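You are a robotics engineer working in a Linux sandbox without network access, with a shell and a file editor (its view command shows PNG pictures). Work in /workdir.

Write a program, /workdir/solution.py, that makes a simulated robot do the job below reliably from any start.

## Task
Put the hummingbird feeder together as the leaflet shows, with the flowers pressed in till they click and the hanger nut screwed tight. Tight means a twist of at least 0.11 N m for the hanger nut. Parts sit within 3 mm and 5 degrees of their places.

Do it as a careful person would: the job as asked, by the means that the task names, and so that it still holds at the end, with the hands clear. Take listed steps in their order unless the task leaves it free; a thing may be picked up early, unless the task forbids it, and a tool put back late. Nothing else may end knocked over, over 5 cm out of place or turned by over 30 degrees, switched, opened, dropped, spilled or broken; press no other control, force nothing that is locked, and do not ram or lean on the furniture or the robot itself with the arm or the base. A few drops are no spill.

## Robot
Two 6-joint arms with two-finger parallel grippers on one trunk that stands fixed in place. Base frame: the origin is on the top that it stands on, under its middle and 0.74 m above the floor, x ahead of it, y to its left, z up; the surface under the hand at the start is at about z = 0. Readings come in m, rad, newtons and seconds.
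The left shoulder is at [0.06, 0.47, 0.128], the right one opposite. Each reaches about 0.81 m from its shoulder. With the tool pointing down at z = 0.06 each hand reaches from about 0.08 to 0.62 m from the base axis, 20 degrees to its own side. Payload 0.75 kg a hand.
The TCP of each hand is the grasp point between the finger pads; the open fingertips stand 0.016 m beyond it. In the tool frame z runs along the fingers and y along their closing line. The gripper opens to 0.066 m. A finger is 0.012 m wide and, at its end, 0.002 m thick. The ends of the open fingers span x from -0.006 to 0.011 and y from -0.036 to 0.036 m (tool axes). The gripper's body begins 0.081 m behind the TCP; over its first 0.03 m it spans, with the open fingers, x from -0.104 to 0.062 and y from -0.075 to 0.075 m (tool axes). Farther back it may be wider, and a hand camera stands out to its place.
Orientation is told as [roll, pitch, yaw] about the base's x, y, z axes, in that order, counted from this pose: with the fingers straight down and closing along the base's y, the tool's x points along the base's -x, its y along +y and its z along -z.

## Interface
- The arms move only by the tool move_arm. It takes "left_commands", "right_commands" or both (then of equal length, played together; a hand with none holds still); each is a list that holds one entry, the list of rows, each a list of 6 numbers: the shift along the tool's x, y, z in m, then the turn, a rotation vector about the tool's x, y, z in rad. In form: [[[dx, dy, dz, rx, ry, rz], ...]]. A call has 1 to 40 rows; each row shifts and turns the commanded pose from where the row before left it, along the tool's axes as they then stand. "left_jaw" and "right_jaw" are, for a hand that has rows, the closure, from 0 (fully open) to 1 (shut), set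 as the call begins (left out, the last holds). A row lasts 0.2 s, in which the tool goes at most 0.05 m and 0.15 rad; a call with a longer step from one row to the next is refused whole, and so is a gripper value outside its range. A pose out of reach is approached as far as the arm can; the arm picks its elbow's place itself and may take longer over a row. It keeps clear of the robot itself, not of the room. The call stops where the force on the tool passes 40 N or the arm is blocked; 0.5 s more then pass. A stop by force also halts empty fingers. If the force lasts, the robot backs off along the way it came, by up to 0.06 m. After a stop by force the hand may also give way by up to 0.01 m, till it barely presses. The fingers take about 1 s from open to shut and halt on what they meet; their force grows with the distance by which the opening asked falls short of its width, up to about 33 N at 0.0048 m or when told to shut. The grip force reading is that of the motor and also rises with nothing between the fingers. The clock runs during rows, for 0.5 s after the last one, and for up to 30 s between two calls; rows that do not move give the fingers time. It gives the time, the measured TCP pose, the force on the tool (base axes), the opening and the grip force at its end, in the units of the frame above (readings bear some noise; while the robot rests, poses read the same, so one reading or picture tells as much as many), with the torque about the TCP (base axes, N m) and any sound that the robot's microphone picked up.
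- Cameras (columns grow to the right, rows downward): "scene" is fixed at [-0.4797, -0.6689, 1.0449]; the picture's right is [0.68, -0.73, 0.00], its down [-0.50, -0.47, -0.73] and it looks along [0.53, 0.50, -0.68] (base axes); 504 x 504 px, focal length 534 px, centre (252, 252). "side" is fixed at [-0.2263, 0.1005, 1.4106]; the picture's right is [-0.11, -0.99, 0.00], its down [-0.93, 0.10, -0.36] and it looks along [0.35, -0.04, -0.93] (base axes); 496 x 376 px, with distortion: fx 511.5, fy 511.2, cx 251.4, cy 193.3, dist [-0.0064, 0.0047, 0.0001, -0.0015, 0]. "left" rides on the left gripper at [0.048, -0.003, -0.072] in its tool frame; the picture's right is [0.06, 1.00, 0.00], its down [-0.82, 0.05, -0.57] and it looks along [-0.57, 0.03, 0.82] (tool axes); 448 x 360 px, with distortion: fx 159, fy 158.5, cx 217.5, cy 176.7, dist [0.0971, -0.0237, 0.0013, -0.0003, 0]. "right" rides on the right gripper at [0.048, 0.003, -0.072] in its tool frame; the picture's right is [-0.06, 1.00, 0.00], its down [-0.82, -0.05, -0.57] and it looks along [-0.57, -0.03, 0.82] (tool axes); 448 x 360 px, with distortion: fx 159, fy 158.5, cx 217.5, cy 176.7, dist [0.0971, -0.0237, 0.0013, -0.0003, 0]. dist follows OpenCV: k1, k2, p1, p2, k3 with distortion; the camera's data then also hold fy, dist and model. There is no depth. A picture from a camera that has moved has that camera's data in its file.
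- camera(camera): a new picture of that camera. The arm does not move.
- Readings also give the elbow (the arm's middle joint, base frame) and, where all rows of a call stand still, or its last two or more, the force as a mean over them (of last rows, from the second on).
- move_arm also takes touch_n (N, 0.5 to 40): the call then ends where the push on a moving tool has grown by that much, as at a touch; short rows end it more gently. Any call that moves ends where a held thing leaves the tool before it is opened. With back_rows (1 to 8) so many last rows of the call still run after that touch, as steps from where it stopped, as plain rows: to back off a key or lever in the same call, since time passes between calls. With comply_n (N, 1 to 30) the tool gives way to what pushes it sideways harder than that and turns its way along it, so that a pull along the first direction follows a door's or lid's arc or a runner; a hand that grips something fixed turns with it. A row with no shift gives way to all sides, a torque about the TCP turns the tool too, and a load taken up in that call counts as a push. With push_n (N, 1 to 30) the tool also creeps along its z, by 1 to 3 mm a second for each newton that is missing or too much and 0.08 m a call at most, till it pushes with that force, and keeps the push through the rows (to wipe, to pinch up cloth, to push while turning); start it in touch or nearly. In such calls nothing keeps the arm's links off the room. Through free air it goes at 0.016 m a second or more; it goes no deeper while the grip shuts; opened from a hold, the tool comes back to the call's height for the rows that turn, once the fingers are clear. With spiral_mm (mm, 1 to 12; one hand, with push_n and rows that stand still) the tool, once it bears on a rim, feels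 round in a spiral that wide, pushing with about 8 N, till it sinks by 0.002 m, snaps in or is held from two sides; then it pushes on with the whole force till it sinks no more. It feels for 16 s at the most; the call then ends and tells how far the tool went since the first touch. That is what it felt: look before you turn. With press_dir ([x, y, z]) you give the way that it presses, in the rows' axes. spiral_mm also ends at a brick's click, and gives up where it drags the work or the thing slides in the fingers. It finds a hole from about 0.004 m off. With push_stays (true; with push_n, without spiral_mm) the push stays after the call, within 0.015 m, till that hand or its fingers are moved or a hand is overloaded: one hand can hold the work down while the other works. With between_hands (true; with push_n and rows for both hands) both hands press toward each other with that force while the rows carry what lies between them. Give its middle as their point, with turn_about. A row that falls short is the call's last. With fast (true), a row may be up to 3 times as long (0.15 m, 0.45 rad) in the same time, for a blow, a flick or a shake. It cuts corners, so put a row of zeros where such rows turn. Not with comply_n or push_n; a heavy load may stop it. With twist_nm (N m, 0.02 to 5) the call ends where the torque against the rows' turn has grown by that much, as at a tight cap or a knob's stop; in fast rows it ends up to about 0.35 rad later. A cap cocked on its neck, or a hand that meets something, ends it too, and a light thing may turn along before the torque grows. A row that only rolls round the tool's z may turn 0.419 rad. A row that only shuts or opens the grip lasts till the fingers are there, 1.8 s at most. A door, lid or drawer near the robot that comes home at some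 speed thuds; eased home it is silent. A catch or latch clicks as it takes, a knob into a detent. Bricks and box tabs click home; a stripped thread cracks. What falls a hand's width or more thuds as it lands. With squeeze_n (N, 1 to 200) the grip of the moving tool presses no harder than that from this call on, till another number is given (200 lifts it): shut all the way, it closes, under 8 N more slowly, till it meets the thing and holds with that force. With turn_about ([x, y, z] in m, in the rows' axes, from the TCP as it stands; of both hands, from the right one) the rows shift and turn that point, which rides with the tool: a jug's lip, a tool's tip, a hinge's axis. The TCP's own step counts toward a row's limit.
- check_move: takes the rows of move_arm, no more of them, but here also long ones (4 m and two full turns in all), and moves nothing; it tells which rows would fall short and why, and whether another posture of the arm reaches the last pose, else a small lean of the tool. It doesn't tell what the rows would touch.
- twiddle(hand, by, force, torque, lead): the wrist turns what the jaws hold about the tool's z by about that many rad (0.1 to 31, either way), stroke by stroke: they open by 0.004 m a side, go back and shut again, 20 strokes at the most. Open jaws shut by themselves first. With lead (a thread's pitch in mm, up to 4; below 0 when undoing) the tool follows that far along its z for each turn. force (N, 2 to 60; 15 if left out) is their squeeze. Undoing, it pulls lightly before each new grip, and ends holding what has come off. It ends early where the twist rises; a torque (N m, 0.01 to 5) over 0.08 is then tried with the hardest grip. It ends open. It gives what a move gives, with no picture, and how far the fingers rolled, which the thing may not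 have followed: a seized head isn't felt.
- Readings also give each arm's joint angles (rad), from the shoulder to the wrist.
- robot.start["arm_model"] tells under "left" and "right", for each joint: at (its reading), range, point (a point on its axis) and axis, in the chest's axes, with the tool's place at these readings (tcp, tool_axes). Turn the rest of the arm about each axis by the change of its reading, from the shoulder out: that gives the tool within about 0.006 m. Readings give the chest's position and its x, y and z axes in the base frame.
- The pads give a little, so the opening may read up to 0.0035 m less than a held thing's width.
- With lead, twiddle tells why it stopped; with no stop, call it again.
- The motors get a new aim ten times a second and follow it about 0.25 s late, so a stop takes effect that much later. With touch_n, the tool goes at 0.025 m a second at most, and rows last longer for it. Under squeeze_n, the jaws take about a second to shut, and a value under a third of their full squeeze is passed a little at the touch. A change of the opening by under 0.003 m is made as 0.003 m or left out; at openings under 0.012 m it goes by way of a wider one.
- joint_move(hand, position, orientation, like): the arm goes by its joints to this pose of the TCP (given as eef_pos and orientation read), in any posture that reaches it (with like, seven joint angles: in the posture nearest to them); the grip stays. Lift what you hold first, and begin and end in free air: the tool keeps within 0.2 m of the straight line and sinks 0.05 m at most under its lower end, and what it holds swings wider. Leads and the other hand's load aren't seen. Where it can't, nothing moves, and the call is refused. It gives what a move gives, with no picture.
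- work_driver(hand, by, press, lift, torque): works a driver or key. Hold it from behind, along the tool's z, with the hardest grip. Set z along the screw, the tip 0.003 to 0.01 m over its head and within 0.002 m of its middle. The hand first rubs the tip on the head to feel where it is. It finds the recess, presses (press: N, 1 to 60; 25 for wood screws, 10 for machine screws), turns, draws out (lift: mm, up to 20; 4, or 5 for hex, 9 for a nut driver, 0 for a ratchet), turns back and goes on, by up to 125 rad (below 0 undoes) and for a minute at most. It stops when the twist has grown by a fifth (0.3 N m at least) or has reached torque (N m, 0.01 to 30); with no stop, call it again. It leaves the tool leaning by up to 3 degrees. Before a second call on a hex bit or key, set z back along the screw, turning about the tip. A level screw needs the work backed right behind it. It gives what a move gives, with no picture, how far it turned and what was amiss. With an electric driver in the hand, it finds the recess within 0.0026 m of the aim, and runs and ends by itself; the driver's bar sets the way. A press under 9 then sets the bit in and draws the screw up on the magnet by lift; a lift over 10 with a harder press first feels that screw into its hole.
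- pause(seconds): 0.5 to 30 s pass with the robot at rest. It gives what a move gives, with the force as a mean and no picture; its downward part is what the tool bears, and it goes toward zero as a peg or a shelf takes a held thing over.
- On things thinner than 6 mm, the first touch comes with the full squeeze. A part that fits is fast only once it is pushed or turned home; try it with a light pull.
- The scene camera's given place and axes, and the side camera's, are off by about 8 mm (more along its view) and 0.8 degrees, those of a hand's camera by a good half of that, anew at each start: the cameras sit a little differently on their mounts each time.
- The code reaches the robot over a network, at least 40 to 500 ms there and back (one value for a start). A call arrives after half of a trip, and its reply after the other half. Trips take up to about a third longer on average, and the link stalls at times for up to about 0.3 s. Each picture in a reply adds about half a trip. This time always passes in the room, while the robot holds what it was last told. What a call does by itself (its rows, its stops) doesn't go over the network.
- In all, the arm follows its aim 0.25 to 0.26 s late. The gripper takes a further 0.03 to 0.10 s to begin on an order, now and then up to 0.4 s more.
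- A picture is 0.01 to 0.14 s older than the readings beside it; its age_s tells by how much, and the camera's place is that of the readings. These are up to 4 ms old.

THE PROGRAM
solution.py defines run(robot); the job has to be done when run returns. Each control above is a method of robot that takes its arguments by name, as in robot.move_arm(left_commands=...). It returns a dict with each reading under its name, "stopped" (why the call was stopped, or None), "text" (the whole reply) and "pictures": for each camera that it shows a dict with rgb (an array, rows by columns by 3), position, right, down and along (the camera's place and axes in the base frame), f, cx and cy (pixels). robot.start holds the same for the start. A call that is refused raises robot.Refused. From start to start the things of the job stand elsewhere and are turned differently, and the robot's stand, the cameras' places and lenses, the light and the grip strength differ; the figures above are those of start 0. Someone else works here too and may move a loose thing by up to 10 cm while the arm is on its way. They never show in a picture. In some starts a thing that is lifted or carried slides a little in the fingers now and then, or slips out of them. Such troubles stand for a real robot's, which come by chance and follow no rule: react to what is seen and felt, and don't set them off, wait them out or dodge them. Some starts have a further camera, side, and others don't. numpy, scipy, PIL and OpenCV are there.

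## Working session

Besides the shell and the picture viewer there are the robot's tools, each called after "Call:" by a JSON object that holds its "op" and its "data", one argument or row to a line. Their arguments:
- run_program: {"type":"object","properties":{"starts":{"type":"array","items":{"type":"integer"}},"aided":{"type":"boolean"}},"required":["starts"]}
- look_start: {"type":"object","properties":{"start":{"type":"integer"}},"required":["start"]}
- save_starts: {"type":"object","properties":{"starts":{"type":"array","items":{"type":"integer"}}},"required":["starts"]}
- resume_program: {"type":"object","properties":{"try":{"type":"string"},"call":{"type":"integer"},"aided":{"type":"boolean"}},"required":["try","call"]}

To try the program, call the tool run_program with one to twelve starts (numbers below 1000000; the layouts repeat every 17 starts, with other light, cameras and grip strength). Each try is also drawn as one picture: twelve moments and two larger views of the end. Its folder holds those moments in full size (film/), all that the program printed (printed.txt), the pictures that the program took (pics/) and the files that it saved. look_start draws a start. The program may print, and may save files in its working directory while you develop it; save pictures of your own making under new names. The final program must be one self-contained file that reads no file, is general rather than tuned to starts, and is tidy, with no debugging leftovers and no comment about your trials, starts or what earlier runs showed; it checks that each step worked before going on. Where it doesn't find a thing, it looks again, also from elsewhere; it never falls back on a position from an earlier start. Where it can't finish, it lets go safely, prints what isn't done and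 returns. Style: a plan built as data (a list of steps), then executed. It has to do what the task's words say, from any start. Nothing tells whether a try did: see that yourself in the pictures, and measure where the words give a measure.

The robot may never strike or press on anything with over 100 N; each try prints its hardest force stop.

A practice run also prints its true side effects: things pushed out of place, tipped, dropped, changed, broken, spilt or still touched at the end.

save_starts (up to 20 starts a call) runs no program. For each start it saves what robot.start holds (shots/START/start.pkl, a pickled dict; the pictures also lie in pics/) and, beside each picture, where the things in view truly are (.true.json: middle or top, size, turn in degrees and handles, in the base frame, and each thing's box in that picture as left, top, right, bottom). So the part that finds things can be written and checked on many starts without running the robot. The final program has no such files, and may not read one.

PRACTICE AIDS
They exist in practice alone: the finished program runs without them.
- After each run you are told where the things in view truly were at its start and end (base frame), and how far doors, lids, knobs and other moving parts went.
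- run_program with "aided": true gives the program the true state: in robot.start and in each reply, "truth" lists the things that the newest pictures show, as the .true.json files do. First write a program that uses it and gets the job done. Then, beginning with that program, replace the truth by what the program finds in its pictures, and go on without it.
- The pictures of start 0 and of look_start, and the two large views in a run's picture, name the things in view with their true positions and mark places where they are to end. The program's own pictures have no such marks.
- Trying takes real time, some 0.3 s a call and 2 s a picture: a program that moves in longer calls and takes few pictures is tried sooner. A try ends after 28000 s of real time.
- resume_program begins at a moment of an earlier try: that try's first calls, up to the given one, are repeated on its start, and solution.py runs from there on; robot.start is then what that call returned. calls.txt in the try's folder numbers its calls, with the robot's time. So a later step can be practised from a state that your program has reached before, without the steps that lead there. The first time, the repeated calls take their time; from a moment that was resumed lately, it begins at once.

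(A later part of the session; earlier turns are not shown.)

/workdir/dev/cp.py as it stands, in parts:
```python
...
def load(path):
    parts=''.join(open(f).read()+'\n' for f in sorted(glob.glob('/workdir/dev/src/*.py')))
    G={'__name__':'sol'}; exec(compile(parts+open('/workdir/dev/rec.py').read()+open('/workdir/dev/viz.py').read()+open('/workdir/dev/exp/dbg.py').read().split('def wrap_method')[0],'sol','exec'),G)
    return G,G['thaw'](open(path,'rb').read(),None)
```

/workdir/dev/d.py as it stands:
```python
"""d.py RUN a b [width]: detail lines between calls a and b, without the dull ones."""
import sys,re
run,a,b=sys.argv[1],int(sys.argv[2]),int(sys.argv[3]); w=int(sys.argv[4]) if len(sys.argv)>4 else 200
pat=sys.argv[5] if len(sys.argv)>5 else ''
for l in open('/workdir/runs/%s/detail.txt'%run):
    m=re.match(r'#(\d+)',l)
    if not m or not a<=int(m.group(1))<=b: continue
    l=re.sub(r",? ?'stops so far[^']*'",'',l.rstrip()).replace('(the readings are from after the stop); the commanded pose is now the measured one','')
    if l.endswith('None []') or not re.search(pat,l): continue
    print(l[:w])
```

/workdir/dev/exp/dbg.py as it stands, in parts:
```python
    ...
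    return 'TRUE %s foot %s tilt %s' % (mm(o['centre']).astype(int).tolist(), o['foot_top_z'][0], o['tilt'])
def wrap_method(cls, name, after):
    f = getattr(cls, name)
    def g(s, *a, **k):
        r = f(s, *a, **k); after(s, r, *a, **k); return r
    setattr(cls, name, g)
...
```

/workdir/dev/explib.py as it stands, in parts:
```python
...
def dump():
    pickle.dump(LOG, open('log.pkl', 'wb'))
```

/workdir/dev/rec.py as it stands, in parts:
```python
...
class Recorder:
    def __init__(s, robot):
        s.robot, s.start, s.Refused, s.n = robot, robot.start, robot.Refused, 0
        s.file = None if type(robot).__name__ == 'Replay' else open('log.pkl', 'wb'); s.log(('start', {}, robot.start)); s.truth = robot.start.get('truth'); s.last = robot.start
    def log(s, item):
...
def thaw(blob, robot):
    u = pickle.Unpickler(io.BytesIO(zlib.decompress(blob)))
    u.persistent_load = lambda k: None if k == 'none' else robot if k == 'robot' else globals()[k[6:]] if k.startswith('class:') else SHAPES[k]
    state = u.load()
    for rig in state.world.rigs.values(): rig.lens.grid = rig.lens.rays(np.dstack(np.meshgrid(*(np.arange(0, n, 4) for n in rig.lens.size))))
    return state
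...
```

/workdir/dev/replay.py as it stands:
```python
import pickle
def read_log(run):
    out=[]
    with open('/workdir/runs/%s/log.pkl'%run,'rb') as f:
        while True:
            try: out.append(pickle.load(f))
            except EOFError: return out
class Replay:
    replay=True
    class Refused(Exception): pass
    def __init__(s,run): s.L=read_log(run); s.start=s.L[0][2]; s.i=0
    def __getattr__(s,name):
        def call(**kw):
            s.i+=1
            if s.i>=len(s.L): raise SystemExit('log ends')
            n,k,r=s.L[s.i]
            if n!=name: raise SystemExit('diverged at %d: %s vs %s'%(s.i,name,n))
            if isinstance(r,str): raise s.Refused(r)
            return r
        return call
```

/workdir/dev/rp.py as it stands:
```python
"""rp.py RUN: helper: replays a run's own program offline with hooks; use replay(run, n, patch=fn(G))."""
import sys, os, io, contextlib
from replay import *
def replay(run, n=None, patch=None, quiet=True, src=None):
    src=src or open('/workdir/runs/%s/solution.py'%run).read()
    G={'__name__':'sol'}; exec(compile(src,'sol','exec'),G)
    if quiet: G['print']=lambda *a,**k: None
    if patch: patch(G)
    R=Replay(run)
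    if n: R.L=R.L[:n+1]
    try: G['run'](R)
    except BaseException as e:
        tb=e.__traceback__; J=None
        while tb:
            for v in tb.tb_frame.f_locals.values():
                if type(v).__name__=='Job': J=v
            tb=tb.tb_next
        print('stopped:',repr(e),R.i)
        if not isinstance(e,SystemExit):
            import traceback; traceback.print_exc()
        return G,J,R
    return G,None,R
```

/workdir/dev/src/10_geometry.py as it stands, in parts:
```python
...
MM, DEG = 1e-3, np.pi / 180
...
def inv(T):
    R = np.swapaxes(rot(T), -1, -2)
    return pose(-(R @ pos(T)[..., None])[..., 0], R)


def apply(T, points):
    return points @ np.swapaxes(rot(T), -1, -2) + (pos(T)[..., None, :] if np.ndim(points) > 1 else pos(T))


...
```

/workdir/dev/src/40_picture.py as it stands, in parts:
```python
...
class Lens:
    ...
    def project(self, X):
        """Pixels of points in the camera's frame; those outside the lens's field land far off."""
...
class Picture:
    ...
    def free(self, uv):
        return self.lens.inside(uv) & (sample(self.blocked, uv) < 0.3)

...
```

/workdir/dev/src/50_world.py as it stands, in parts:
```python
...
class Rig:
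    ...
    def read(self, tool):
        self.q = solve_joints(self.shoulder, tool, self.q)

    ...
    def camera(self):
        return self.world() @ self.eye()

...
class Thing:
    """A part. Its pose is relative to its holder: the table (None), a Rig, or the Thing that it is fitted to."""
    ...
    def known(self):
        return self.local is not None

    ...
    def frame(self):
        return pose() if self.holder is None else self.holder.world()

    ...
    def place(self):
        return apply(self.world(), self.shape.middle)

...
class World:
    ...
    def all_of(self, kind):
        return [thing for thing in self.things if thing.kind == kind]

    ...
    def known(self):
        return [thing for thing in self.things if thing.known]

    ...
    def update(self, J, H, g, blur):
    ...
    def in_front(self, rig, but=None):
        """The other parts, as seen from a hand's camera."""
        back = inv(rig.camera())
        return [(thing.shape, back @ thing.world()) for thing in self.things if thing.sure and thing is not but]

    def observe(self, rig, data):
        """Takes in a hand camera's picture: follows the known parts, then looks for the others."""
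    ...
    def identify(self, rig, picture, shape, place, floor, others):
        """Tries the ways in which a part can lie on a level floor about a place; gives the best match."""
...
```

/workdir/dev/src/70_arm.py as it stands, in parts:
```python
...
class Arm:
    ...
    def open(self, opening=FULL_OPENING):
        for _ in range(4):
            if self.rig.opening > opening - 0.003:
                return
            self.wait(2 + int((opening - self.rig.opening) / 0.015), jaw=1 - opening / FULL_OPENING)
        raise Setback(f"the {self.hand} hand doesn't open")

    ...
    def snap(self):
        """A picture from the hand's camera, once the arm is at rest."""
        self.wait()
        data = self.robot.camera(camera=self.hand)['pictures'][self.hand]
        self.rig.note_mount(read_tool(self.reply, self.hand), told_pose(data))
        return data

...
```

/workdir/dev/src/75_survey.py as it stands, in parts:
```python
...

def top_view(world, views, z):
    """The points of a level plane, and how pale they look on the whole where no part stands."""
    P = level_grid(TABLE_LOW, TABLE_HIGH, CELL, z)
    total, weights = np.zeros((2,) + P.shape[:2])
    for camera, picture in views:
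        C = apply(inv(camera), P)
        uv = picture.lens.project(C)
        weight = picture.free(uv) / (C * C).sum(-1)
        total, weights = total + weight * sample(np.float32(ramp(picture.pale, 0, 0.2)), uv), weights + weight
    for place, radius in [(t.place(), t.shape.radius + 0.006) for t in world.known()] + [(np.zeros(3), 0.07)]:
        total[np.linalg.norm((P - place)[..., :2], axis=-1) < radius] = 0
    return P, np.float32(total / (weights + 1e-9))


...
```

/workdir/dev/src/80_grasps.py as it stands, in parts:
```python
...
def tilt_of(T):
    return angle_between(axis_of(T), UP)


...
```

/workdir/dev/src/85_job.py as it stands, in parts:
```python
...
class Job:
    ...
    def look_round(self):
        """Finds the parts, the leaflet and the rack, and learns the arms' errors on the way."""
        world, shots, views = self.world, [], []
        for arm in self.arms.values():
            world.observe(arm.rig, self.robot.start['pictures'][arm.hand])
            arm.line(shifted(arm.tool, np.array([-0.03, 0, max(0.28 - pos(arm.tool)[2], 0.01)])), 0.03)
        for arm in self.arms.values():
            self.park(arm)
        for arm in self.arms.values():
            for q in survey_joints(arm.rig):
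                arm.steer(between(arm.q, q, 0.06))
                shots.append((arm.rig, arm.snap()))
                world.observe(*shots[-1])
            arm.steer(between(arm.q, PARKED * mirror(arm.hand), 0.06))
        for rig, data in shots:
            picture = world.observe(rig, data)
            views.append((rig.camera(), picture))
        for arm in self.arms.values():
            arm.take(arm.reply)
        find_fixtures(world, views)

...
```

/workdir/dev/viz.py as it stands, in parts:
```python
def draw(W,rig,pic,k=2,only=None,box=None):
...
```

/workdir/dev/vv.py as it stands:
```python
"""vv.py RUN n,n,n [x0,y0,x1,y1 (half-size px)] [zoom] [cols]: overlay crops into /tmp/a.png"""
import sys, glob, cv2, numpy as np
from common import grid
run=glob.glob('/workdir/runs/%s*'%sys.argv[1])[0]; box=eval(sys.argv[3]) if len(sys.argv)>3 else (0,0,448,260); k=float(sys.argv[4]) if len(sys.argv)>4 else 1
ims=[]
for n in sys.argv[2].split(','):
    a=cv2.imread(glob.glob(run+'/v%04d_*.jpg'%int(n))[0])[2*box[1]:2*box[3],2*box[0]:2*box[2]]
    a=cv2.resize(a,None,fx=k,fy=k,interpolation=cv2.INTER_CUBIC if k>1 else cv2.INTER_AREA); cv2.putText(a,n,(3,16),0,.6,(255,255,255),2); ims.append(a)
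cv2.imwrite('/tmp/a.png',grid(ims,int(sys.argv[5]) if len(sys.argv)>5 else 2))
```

```bash
cd /workdir/dev; python3 d.py 027_start8 56 100 250 | grep -v '  press' | head -16; echo; python3 d.py 027_start8 200 215 230 ;  python3 d.py 027_start8 280 385 200 'APPR|SETB|PUT|flower@r|flower@l|LEFT'; echo; python3 d.py 027_start11 275 345 200 'APPR|SETB|PUT|flower@r|flower@l|LEFT'; echo;  python3 d.py 027_start10 365 400 200 'APPR|SETB|PUT|look|LEFT|move'
```

```text
#56 SURVEY basin [-7.5  1.8  0.1] tilt 0/0 n28; cover [-8.   1.1 -0.6] tilt 0/0 n20; shade [-6.2  0.8 -1. ] tilt 0/0 n15; stopper [-6.6  0.9 -0.4] tilt 0/0 n11; moat [-6.9  0.8  0. ] tilt 0/0 n6; tube [-8.8  0.4 -0.3] tilt 0/0 n6; nut [-6.3  0.4  0.6
#56 STEP find the parts True t 122.7 real 90 cpu 11
#59 look left w66.0 co0.97 tu0.70 MISS
#59 APPROACH cover@table p[243.1 308.2  -0.2] tilt 0.0 az -51 spin -3.0 sup 0.97/0.89 TRUE [251, 307, 14] foot 0.0 tilt 0 left pitch 42 final True q [-0.05  0.04  2.35 -0.68  1.2  -0.68]
#66 look left w56.4 co0.86 tu0.78 MISS  cover@left p[-11.4  -0.3  27.9] tilt 0.2 az -167 spin 30.5 sup 0.86/0.74 TRUE [252, 306, 58] foot 0.044 tilt 0
#67   t=146.1 move_arm stopped in row 5 (left hand): the held thing left the tool; the commanded pose is now the measured one ['stopped in row 5 (left hand): the held thing left the tool; the commanded pose is now the measured one']
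#67 SETBACK the left arm was stopped on its way ['<lambda>', 'stack', 'bring', 'carry', 'sight', 'travel']
#73 look left w66.0 ba0.74 co0.95 tu0.80 MISS
#76 look left w66.0 co0.97 tu0.84 MISS
#76 APPROACH cover@table p[255.6 288.3  -0. ] tilt 0.0 az -71 spin 1.4 sup 0.97/0.90 TRUE [263, 287, 14] foot 0.0 tilt 0 left pitch 42 final True q [-0.22  0.2   2.11 -0.58  1.32 -0.62]
#82 look left w56.1 ba0.87 co0.82 tu0.72 MISS  cover@left p[-11.1  -0.8  28.1] tilt 0.7 az -28 spin 7.7 sup 0.82/0.85 TRUE [264, 286, 56] foot 0.042 tilt 1
#83   t=173.1 move_arm stopped in row 19 (left hand): the held thing left the tool; the commanded pose is now the measured one ['stopped in row 19 (left hand): the held thing left the tool; the commanded pose is now the measured one']
#83 SETBACK the left arm was stopped on its way ['<lambda>', 'stack', 'bring', 'carry', 'sight', 'travel']
#89 look left w66.0 ba0.88 co0.95 st0.85 tu0.87 fl0.95 fl0.52 MISS
#92 look left w66.0 co0.98 tu0.76 MISS
#92 APPROACH cover@table p[212.7 286.3  -0. ] tilt 0.0 az 144 spin 6.2 sup 0.98/0.90 TRUE [220, 285, 14] foot 0.0 tilt 0 left pitch 42 final True q [-0.64  0.34  1.88 -0.24  1.57 -0.26]

#204 look right w48.1 fl0.86 MISS fl
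#204 APPROACH flower@table p[ 169.1 -173.4    0. ] tilt 0.4 az -62 spin -28.2 sup 0.86/1.00 TRUE [175, -175, 13] foot 0.0 tilt 0 right pitch -36 final True q [ 0.74 -0.06  2.36  0.82  0.92 -2.07]
#211   t=383.9 move_arm stopped in row 1 (right hand): the force on the tool passed its limit at 43 N  [, 'stopped in row 1 (right hand): the force on the tool passed its limit at 43 N ']
#211 SETBACK the right hand met something ['plant', 'bring', 'grip', 'settle']
#283 APPROACH flower@table p[ 168.9 -173.1    0. ] tilt 0.1 az -70 spin -27.6 sup 0.95/1.00 TRUE [175, -175, 13] foot 0.0 tilt 0 left pitch 36 final True q [-1.25  0.71  1.17 -0.56  0.78 -2.18]
#295 SETBACK the flower wasn't gripped ['plant', 'bring', 'grip']
#302 APPROACH flower@table p[ 167.3 -165.1   11.3] tilt 91.6 az -99 spin -6.3 sup 0.64/1.00 TRUE [171, -180, 9] foot -0.012 tilt 60 left pitch 34 final False q [-1.33  0.72  1.21 -0.38  0.65 -2.53]
#321 SETBACK the flower wasn't gripped ['plant', 'bring', 'grip']
#328 APPROACH flower@table p[ 160.  -160.    11.9] tilt 95.4 az -118 spin -21.6 sup 0.63/1.00 TRUE [160, -173, 9] foot -0.013 tilt 59 left pitch 31 final False q [-1.28  0.83  1.   -0.51  0.93 -2.14]
#340 look left w25.3  MISS  flower@left p[-12.   -0.3  -0.3] tilt 96.7 az -118 spin 18.2 sup None TRUE [168, -171, 41] foot 0.019 tilt 60
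#344 look left w24.6 ba0.77 co0.55 fl0.61 fl0.97 fl0.76 fl0.81 MISS  flower@left p[-12.   -0.3  -0.3] tilt 84.3 az 0 spin 18.2 sup None TRUE [229, 159, 58] foot 0.036 tilt 46
#353 PUT flower@table p[207.4 160.3  10. ] tilt 82.1 az 8 spin 14.8 sup 0.65/1.00 TRUE [229, 160, 9] foot -0.012 tilt 59
#358 APPROACH flower@table p[207.3 160.3  10. ] tilt 81.3 az 8 spin 11.6 sup 0.88/1.00 TRUE [229, 160, 9] foot -0.012 tilt 59 left pitch -45 final True q [-0.68  0.52  1.64 -0.58  1.54  2.48]
#369 look left w25.5 ba0.90 tu0.67 fl0.65 MISS  flower@left p[-9.3 -4.9 28.4] tilt 81.2 az -4 spin -30.5 sup 0.65/0.57 TRUE [229, 159, 54] foot 0.033 tilt 59
#369 SETBACK the flower can't be put in its place as it is held ['plant', 'bring', 'carry', 'seated_tool']
#372 look left w25.5 tu0.64 fl0.84 MISS  flower@left p[-5.  -3.6 30. ] tilt 69.0 az -1 spin -23.3 sup 0.84/0.54 TRUE [230, 157, 100] foot 0.079 tilt 59
#376 look left w25.5 ba0.86 fl0.97 MISS  flower@left p[-4.  -2.7 31. ] tilt 3.4 az 177 spin -21.5 sup 0.97/0.78 TRUE [227, -44, 54] foot 0.038 tilt 11
#385 PUT flower@table p[223.  -40.4  -0. ] tilt 0.2 az -44 spin -24.9 sup 0.96/1.00 TRUE [232, -43, 13] foot 0.0 tilt 0

#288 PUT basin@table p[381.4   8.2  -0. ] tilt 0.0 az 126 spin 10.7 sup 0.94/0.34 TRUE [376, 18, 97] foot 0.0 tilt 0
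#292 APPROACH flower@table p[ 182.5 -281.8   10.4] tilt 80.7 az 141 spin 6.8 sup 0.81/1.00 TRUE [170, -269, 9] foot -0.012 tilt 59 right pitch -45 final True q [ 1.64  0.18  2.18 -0.41  1.39  2.65]
#299 look right w25.8 sh0.71 fl0.69 MISS  flower@right p[-8.5 -3.4 28.7] tilt 79.0 az 131 spin 21.1 sup 0.69/0.75 TRUE [169, -267, 53] foot 0.033 tilt 59
#299 SETBACK the flower can't be put in its place as it is held ['plant', 'bring', 'carry', 'seated_tool']
#302 look right w25.8 sh0.70 mo0.68 fl0.66 MISS  flower@right p[-9.  -2.8 29.5] tilt 78.3 az 133 spin 19.7 sup 0.66/0.73 TRUE [169, -268, 99] foot 0.078 tilt 59
#305 look right w25.8 ba0.53 fl0.97 MISS  flower@right p[-2.3 -1.3 31. ] tilt 17.8 az -44 spin 19.7 sup 0.97/0.81 TRUE [212, 5, 56] foot 0.038 tilt 20
#313 PUT flower@table p[218.4   0.8  -0. ] tilt 0.1 az 85 spin -24.5 sup 0.96/1.00 TRUE [211, 6, 13] foot 0.0 tilt 0
#316 APPROACH flower@table p[218.3   1.1  -0. ] tilt 0.2 az -59 spin -24.1 sup 1.00/1.00 TRUE [211, 6, 13] foot 0.0 tilt 0 right pitch 30 final True q [0.98 0.42 1.63 0.69 1.01 1.55]
#323 look right w25.5 ba0.82 fl0.96 MISS  flower@right p[-7.9  0.2 27.6] tilt 0.5 az 69 spin 7.6 sup 0.96/0.80 TRUE [211, 6, 55] foot 0.043 tilt 0
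#323 SETBACK the flower can't be put in its place as it is held ['plant', 'bring', 'carry', 'seated_tool']
#326 look right w25.5 ba0.72 fl0.99 MISS  flower@right p[-7.9  0.2 27.5] tilt 0.5 az 77 spin 7.8 sup 0.99/0.80 TRUE [210, 5, 99] foot 0.086 tilt 0
#329 look right w25.5 ba0.82 fl0.97 MISS  flower@right p[-7.9  0.2 27.5] tilt 0.2 az -95 spin 7.8 sup 0.97/0.80 TRUE [213, 6, 59] foot 0.046 tilt 1
#335 PUT flower@table p[220.5   2.7  -0. ] tilt 0.1 az -78 spin -24.4 sup 0.98/1.00 TRUE [213, 8, 13] foot 0.0 tilt 0
#338 APPROACH flower@table p[220.4   2.8  -0. ] tilt 0.2 az -76 spin -24.8 sup 0.96/1.00 TRUE [213, 8, 13] foot 0.0 tilt 0 right pitch 30 final True q [0.98 0.42 1.61 0.69 1.02 1.55]

#368 look left w65.7 ba0.73 co0.84 sh1.00 st0.90 fl0.83 fl0.84 fl0.96 MISS
#368 LEFT stopper@basin p[  0.2   0.7 110.1] tilt 0.4 az -3 spin 30.1 sup 0.90/0.94 TRUE [346, 35, 118] foot 0.109 tilt 0
#373 look right w49.3 sh0.99 MISS
#373 APPROACH shade@table p[ 393.7 -177.    -0.3] tilt 0.0 az -95 spin -3.4 sup 0.99/0.80 TRUE [392, -180, 21] foot 0.0 tilt 0 right pitch 42 final True q [0.33 0.22 2.03 0.96 0.9  1.18]
#381   t=596.7 move_arm stopped in row 1 (right hand): the held thing left the tool; the commanded pose is now the measured one ['stopped in row 1 (right hand): the held thing left the tool; the comma
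#382 look right w0.0 ba0.72 MISS  shade@right p[-18.9  -0.1  35.9] tilt 0.6 az 65 spin 22.6 sup None TRUE [399, -179, 21] foot 0.0 tilt 0
#382 SETBACK the shade slipped out of the fingers ['<lambda>', 'stack', 'bring', 'lift', 'check_hold']
#388 look right w39.0 ba0.72 sh1.00 MISS
#391 look right w49.0 sh0.98 MISS
#391 APPROACH shade@table p[ 398.8 -176.8   -0.6] tilt 0.0 az 46 spin -3.6 sup 0.98/0.82 TRUE [399, -179, 21] foot 0.0 tilt 0 right pitch 30 final True q [0.43 0.21 1.92 0.65 0.89 1.52]
#398 look right w26.9 sh0.97 MISS  shade@right p[-12.3   0.3  38.1] tilt 0.8 az 44 spin 23.2 sup 0.97/0.73 TRUE [396, -180, 61] foot 0.039 tilt 1
```

```bash
cd /workdir/dev; python3 vv.py 027_start8 204,283,302,328,358 200,40,700,460 0.9 3; cp /tmp/a.png /tmp/b.png; python3 vv.py 027_start11 292 200,40,700,460 0.9 1; python3 -c "
import cv2,numpy as np
a=cv2.imread('/tmp/b.png'); b=cv2.imread('/tmp/a.png'); a[-b.shape[0]:,-b.shape[1]:]=b
cv2.imwrite('/tmp/a.png',a)"; sed -n 1,131p src/30_shapes_core.py | grep -n -A22 "^class Shape"; grep -A8 "def resting" src/30_shapes_core.py; grep SURVEY ../runs/027_start8/detail.txt | grep -o "{.*"
```

```text
1:class Shape:
2-    """A part as a union of solids of revolution about its z, with round marks and straight bars; sizes are in mm."""
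3-
4-    def __init__(self, colour, solids, marks=(), bars=(), loose=(), rests=(), five=False):
5-        self.colour, self.five = colour, five
6-        faces, corners = [], []
7-        for centre, profile, hue in solids:
8-            profile = np.array(profile, float) * MM
9-            first = len(faces)
10-            for k, a in enumerate(profile):
11-                faces.append((*np.multiply(centre, MM), *a, *profile[(k + 1) % len(profile)], hue))
12-                corners.append((first + (k - 1) % len(profile), first + k))
13-        faces, self.corners = np.array(faces), np.array(corners)
14-        self.centre, self.a, self.b, self.hue = faces[:, :2], faces[:, 2:4], faces[:, 4:6], faces[:, 6].astype(int)
15-        self.length = np.linalg.norm(self.b - self.a, axis=1)
16-        self.run = unit(self.b - self.a)
17-        self.normal = self.run[:, ::-1] * [1, -1]
18-        self.marks, self.bars = marks, np.array(bars, float).reshape(-1, 7) * MM
19-        self.loose = np.array(loose, float).reshape(-1, 2) * MM
20-        self.rests = [turn(1, tilt * DEG) @ turn(2, FIFTH / 2 * (tilt > 0)) for tilt in rests]
21-        swept = [np.array(profile, float) * MM + np.outer([r > 0 for r, _ in profile], [np.linalg.norm(centre) * MM, 0])
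22-                 for centre, profile, _ in solids] + [self.loose] * (len(loose) > 0)
23-        self.radius, self.height = np.concatenate(swept).max(0)
    def resting(self, place, R, floor=0.0):
        """The pose in which the part, turned by R, lies on a level floor with its middle over a place."""
        return pose(np.r_[place[:2] - (R @ self.middle)[:2], floor - (self.hull @ R[2]).min()], R)

    def cast(self, eye, rays):
        """Distance along each unit ray from the eye to the surface (inf for a miss)."""
        o = eye[:2] - self.centre
        nr, nz = self.normal.T
        h, dz = (self.normal * self.a).sum(1) - nz * eye[2], rays[:, 2:]
{'leaflet': array([634.5, 294.8,   0. ]), 'rack': array([ 697., -620.,    0.])}
```

View /tmp/a.png

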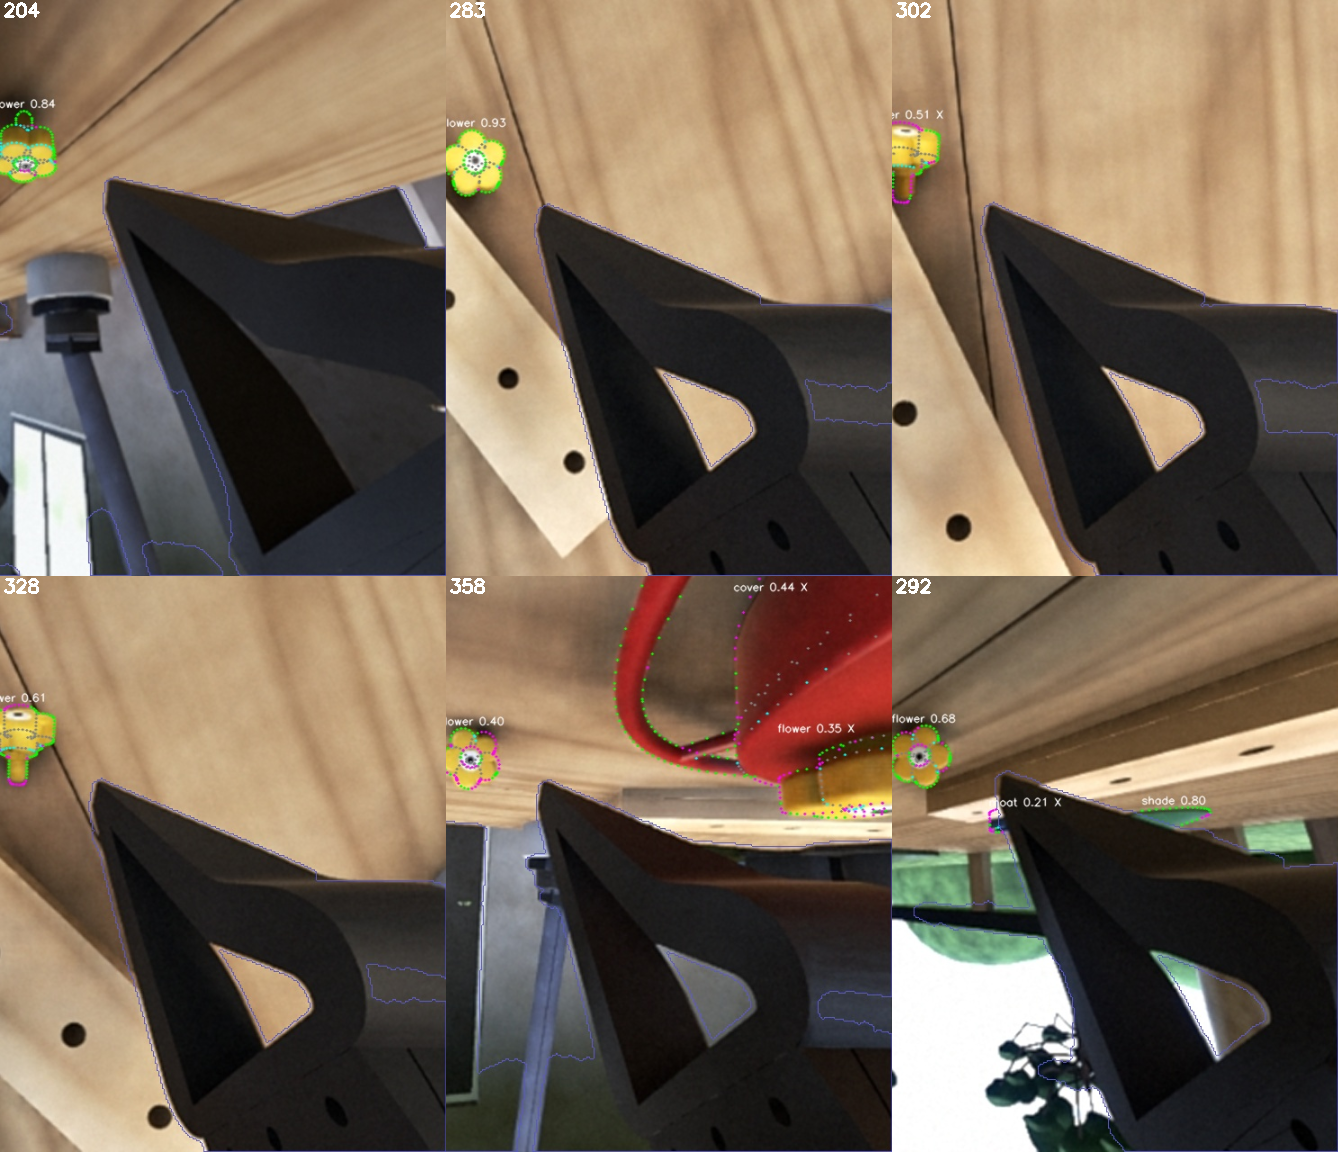

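```bash
cd /workdir/dev; cat > t28.py <<'EOF'
"""Collects the survey views of runs and the pictures with lying flowers."""
from rp import *
import pickle,glob,numpy as np,io,contextlib
out={}
for run in sorted(p.split('/')[-1] for p in glob.glob('/workdir/runs/02[67]_start*')):
    got={}
    def patch(G):
        def ff(world,views): got['v']=views; got['w']=world; raise SystemExit('x')
        G['find_fixtures']=ff
    with contextlib.redirect_stdout(io.StringIO()): G,J,R=replay(run,57,patch)
    tv=[G['top_view'](got['w'],got['v'],z) for z in (0.0,0.022)]
    truth={}
    for n,k,r in R.L:
        for o in (r.get('truth') or []) if isinstance(r,dict) else []:
            if 'rack' in o['name'] or 'leaf' in o['name']: truth[o['name']]=(o['centre'],o['yaw'])
    out[run]=(tv,truth,[(c,p.rgb.astype(np.uint8),p.lens.focal,p.lens.centre,p.lens.dist) for c,p in got['v']],[(t.kind,t.place()) for t in got['w'].known()])
pickle.dump(out,open('views.pkl','wb'))
import cv2
cv2.imwrite('/tmp/a.png',np.vstack([np.hstack([np.uint8(255*v[0][1][1][::-1,::-1]) for v in list(out.values())[k:k+4]]) for k in range(0,16,4)]))
print(list(out))
EOF
time python3 t28.py; for d in ../runs/027_start*; do echo $d $(grep SURVEY $d/detail.txt | grep -o "{.*" | tr -d " "); done
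```

```text
['026_start0', '026_start2', '026_start3', '026_start4', '027_start1', '027_start10', '027_start11', '027_start12', '027_start13', '027_start14', '027_start15', '027_start5', '027_start6', '027_start7', '027_start8', '027_start9']
../runs/027_start1 {'leaflet':array([670.5,37.7,0.]),'rack':array([259.,-341.,0.])}
../runs/027_start10 {'leaflet':array([628.5,164.6,0.]),'rack':array([262.,-182.,0.])}
../runs/027_start11 {'leaflet':array([637.3,219.,0.]),'rack':array([256.,-212.,0.])}
../runs/027_start12 {'leaflet':array([643.5,248.6,0.]),'rack':array([250.,-191.,0.])}
../runs/027_start13 {'leaflet':array([562.5,60.8,0.]),'rack':array([211.,-236.,0.])}
../runs/027_start14 {'leaflet':array([602.9,269.8,0.]),'rack':array([259.,-134.,0.])}
../runs/027_start15 {'leaflet':array([619.5,331.7,0.]),'rack':array([265.,-83.,0.])}
../runs/027_start5 {'leaflet':array([618.7,243.3,0.]),'rack':array([259.,-182.,0.])}
../runs/027_start6 {'leaflet':array([499.5,146.6,0.]),'rack':array([166.,-233.,0.])}
../runs/027_start7 {'leaflet':array([649.5,130.7,0.]),'rack':array([199.,-176.,0.])}
../runs/027_start8 {'leaflet':array([634.5,294.8,0.]),'rack':array([697.,-620.,0.])}
../runs/027_start9 {'leaflet':array([655.5,351.8,0.]),'rack':array([226.,-122.,0.])}
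real	2m0.562s
user	2m0.135s
sys	0m1.577s
```

View /tmp/a.png

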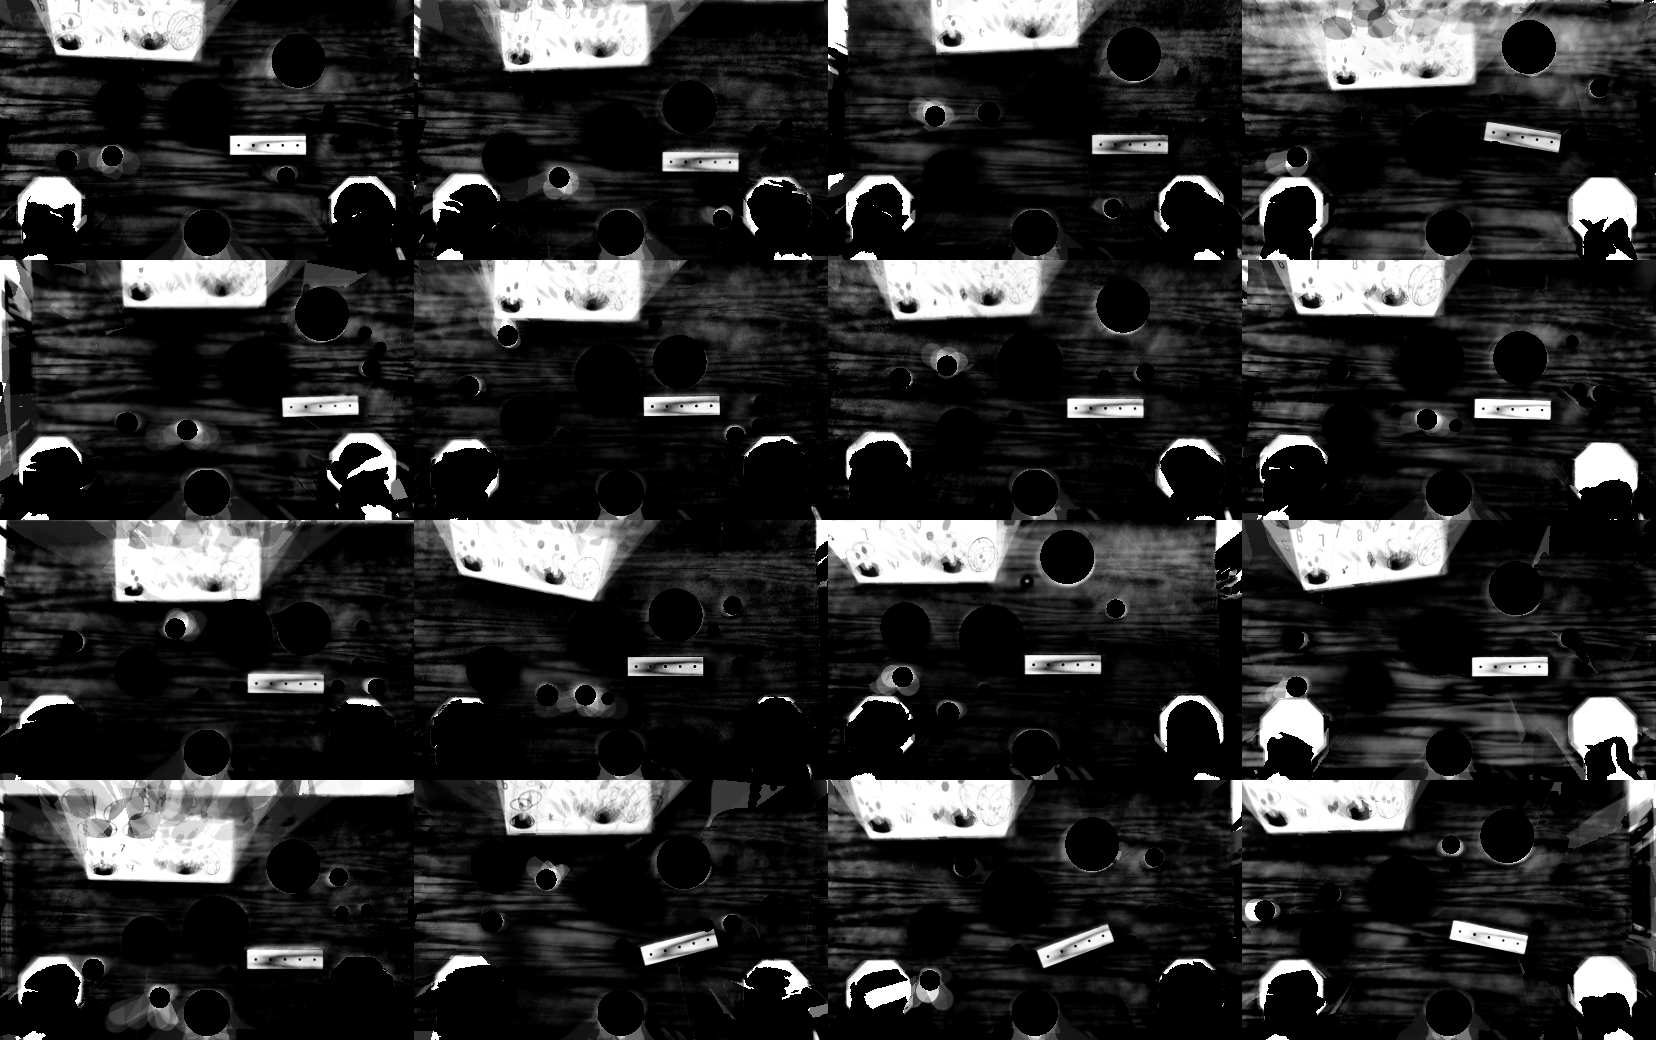

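```bash
cd /workdir/dev; mkdir -p snaps; cat > mksnaps.py <<'EOF'
from rp import *
import pickle,sys,io,contextlib,types
for run in sys.argv[1:]:
    S={}
    def patch(G):
        A=G['Arm']; snap=A.snap
        def s(a):
            d=snap(a); S[a.robot.n]=(a.hand,G['freeze'](types.SimpleNamespace(world=a.world))); return d
        A.snap=s
    with contextlib.redirect_stdout(io.StringIO()): replay(run,107 if run=='026_start2' else 330 if run in('027_start6',) else None,patch)
    pickle.dump(S,open('/workdir/runs/%s/snaps.pkl'%run,'wb')); print(run,len(S),flush=True)
EOF
cd /workdir/dev; (OMP_NUM_THREADS=1 python3 mksnaps.py 027_start8 027_start9 027_start11 026_start2 027_start1 027_start7 027_start15 026_start0 > /tmp/s1.txt 2>&1 &) ; OMP_NUM_THREADS=1 timeout 570 python3 mksnaps.py 027_start6 027_start12 027_start5 027_start10 027_start13 027_start14 026_start3 026_start4; cat /tmp/s1.txt; cat viz.py
```

```text
027_start6 64
027_start12 135
027_start5 78
027_start10 98
027_start13 91
027_start14 99
026_start3 97
026_start4 87
027_start8 115
027_start9 148
027_start11 111
def draw(W,rig,pic,k=2,only=None,box=None):
    im=cv2.resize(pic.rgb.astype(np.uint8),None,fx=k,fy=k,interpolation=cv2.INTER_CUBIC)
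    cs,_=cv2.findContours(cv2.resize(pic.blocked.astype(np.uint8),None,fx=k,fy=k,interpolation=0),cv2.RETR_LIST,cv2.CHAIN_APPROX_NONE); cv2.drawContours(im,cs,-1,(90,90,200),1)
    for t in W.known():
        if only and t.kind not in only: continue
        T=inv(rig.camera())@t.world()
        if apply(T,t.shape.middle)[2]<0.01: continue
        m=Match(pic,t.shape,T,np.zeros((6,6)),W.in_front(rig,t))
        if not m.lay_out(): continue
        m.measure(2)
        for v,kd,o,c in zip(m.uv,m.kind,m.offset,m.clear):
            ok=c>.25 and abs(o)<1
            cv2.circle(im,(int(((v[0]+.5)*k-.5)*16),int(((v[1]+.5)*k-.5)*16)),14,((0,255,0) if kd<=1 else (0,255,255)) if ok else (255,0,255) if kd<=1 else (128,128,128),-1,cv2.LINE_AA,4)
        u=m.uv.min(0)*k; cv2.putText(im,'%s %.2f%s'%(t.kind,m.support,'' if t.match else ' X'),(int(u[0]),int(u[1])-3),0,.4,(255,255,255),1,cv2.LINE_AA)
    return im
NAME={'feeder basin':'basin','feeder cover':'cover','nectar tube':'tube','tube stopper':'stopper','rain shade':'shade','ant moat':'moat','feeding flower':'flower','hanger nut':'nut'}
def compare(W,tr):
    out=[]
    for t in W.known():
        c=[o for o in tr if NAME.get(o['name'])==t.kind]
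        if not c: continue
        p=apply(t.world(),UP*t.shape.height/2); o=min(c,key=lambda o:np.linalg.norm(p-o['centre']))
        out.append('%s%s %s tilt %.0f/%d n%d%s'%(t.kind,'' if t.holder is None else '*',np.round((p-o['centre'])*1e3,1),angle_between(axis_of(t.world()),UP)/DEG,o['tilt'],t.sightings,' MISS' if t.misses else ''))
    return '; '.join(out)Traceback (most recent call last):
  File "/workdir/dev/rp.py", line 11, in replay
    try: G['run'](R)
         ~~~~~~~~^^^
  File "sol", line 2285, in run
  File "sol", line 2302, in after_run
  File "sol", line 1318, in roll
sol.Setback: the left wrist was stopped
```

```bash
cd /workdir/dev; cat > sn.py <<'EOF'
"""Perception test bed: worlds as they stood before each look of a run, under the present source."""
import glob,pickle,functools
from replay import read_log
G={'__name__':'sol'}
exec(compile(''.join(open(f).read()+'\n' for f in sorted(glob.glob('/workdir/dev/src/*.py')))+open('/workdir/dev/rec.py').read()+open('/workdir/dev/viz.py').read()+open('/workdir/dev/exp/dbg.py').read().split('def wrap_method')[0],'sol','exec'),G)
globals().update({k:v for k,v in G.items() if not k.startswith('__')})
@functools.lru_cache(1)
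def run_data(run):
    L=[x for x in read_log(run) if not isinstance(x[2],str)]
    S={}
    with open('/workdir/runs/%s/snaps.pkl'%run,'rb') as f:
        while True:
            try: S.update(pickle.load(f))
            except EOFError: break
    return L,S
def upgrade(W):
    for t in W.things:
        for k,v in Thing(t.kind,0).__dict__.items(): t.__dict__.setdefault(k,v)
    for r in W.rigs.values():
        for k,v in (('shunned',[]),): r.__dict__.setdefault(k,list(v))
    return W
def snap(run,n):
    L,S=run_data(run); hand,blob=S[n]; W=upgrade(thaw(blob,None).world)
    return W,W.rigs[hand],L[n][2]['pictures'][hand],L[n][2].get('truth') or []
def calls(run): return sorted(run_data(run)[1])
def truth_at(run,n): return run_data(run)[0][n][2].get('truth') or []
def runs(pat='0*'): return sorted(p.split('/')[3] for p in glob.glob('/workdir/runs/%s/snaps.pkl'%pat))
def sheet(ims,cols,path='/tmp/a.png'):
    ims=list(ims); ims+=[np.zeros_like(ims[0])]*(-len(ims)%cols)
    cv2.imwrite(path,np.vstack([np.hstack(ims[k:k+cols]) for k in range(0,len(ims),cols)])[...,::-1])
def crop(im,uv,r,k,text=''):
    x,y=np.int32(np.array(uv)*k); im=np.pad(im,((r,r),(r,r),(0,0)))[max(y,0):max(y,0)+2*r,max(x,0):max(x,0)+2*r].copy()
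    im=np.pad(im,((0,2*r-im.shape[0]),(0,2*r-im.shape[1]),(0,0)))
    cv2.putText(im,text,(2,12),0,.42,(255,255,255),1,cv2.LINE_AA); return im
EOF
cat > t29.py <<'EOF'
from sn import *
ims=[]; import sys
tot=[0,0,0]
for run in runs():
    for n in calls(run):
        lying=[o for o in truth_at(run,n) if 'flower' in o['name'] and 'rack' not in o['name'] and 30<o['tilt']<150 and o['centre'][2]<0.045]
        if not lying: continue
        W,rig,data,tr=snap(run,n); pic=W.observe(rig,data)
        for o in lying:
            t=min((t for t in W.all_of('flower') if t.known),key=lambda t:np.linalg.norm(t.place()-o['centre']))
            C=apply(inv(rig.camera()),t.place()); far=np.linalg.norm(C)
            if np.linalg.norm(t.place()-o['centre'])>0.03 or far>0.3 or t.holder in W.rigs.values() or not pic.free(rig.lens.project(C)[None])[0]: continue
            floor=0.0325*(o['centre'][2]>0.03)
            m=W.identify(rig,pic,t.shape,t.place(),floor,W.in_front(rig,t)); T=rig.camera()@m.pose
            ok=abs(tilt_of(T)/DEG-o['tilt'])<12; tot[0 if m.merit<0.55 else 1 if ok else 2]+=1
            s='%s#%d %d/%d m%.2f'%(run[4:].replace('start',''),n,tilt_of(T)/DEG,o['tilt'],m.merit)
            if far<0.2 or not ok:
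                t.local=inv(t.frame())@T; ims.append(crop(draw(W,rig,pic,4,['flower']),rig.lens.project(C),100,4,s))
print('none/right/wrong',tot,len(ims)); sheet(ims[:48],8)
EOF
sleep 45; cat /tmp/s1.txt; time python3 t29.py
```

```text
027_start8 115
027_start9 148
027_start11 111
026_start2 22
027_start1 134
none/right/wrong [11, 16, 7] 27
real	0m43.543s
user	0m42.896s
sys	0m0.251s
```

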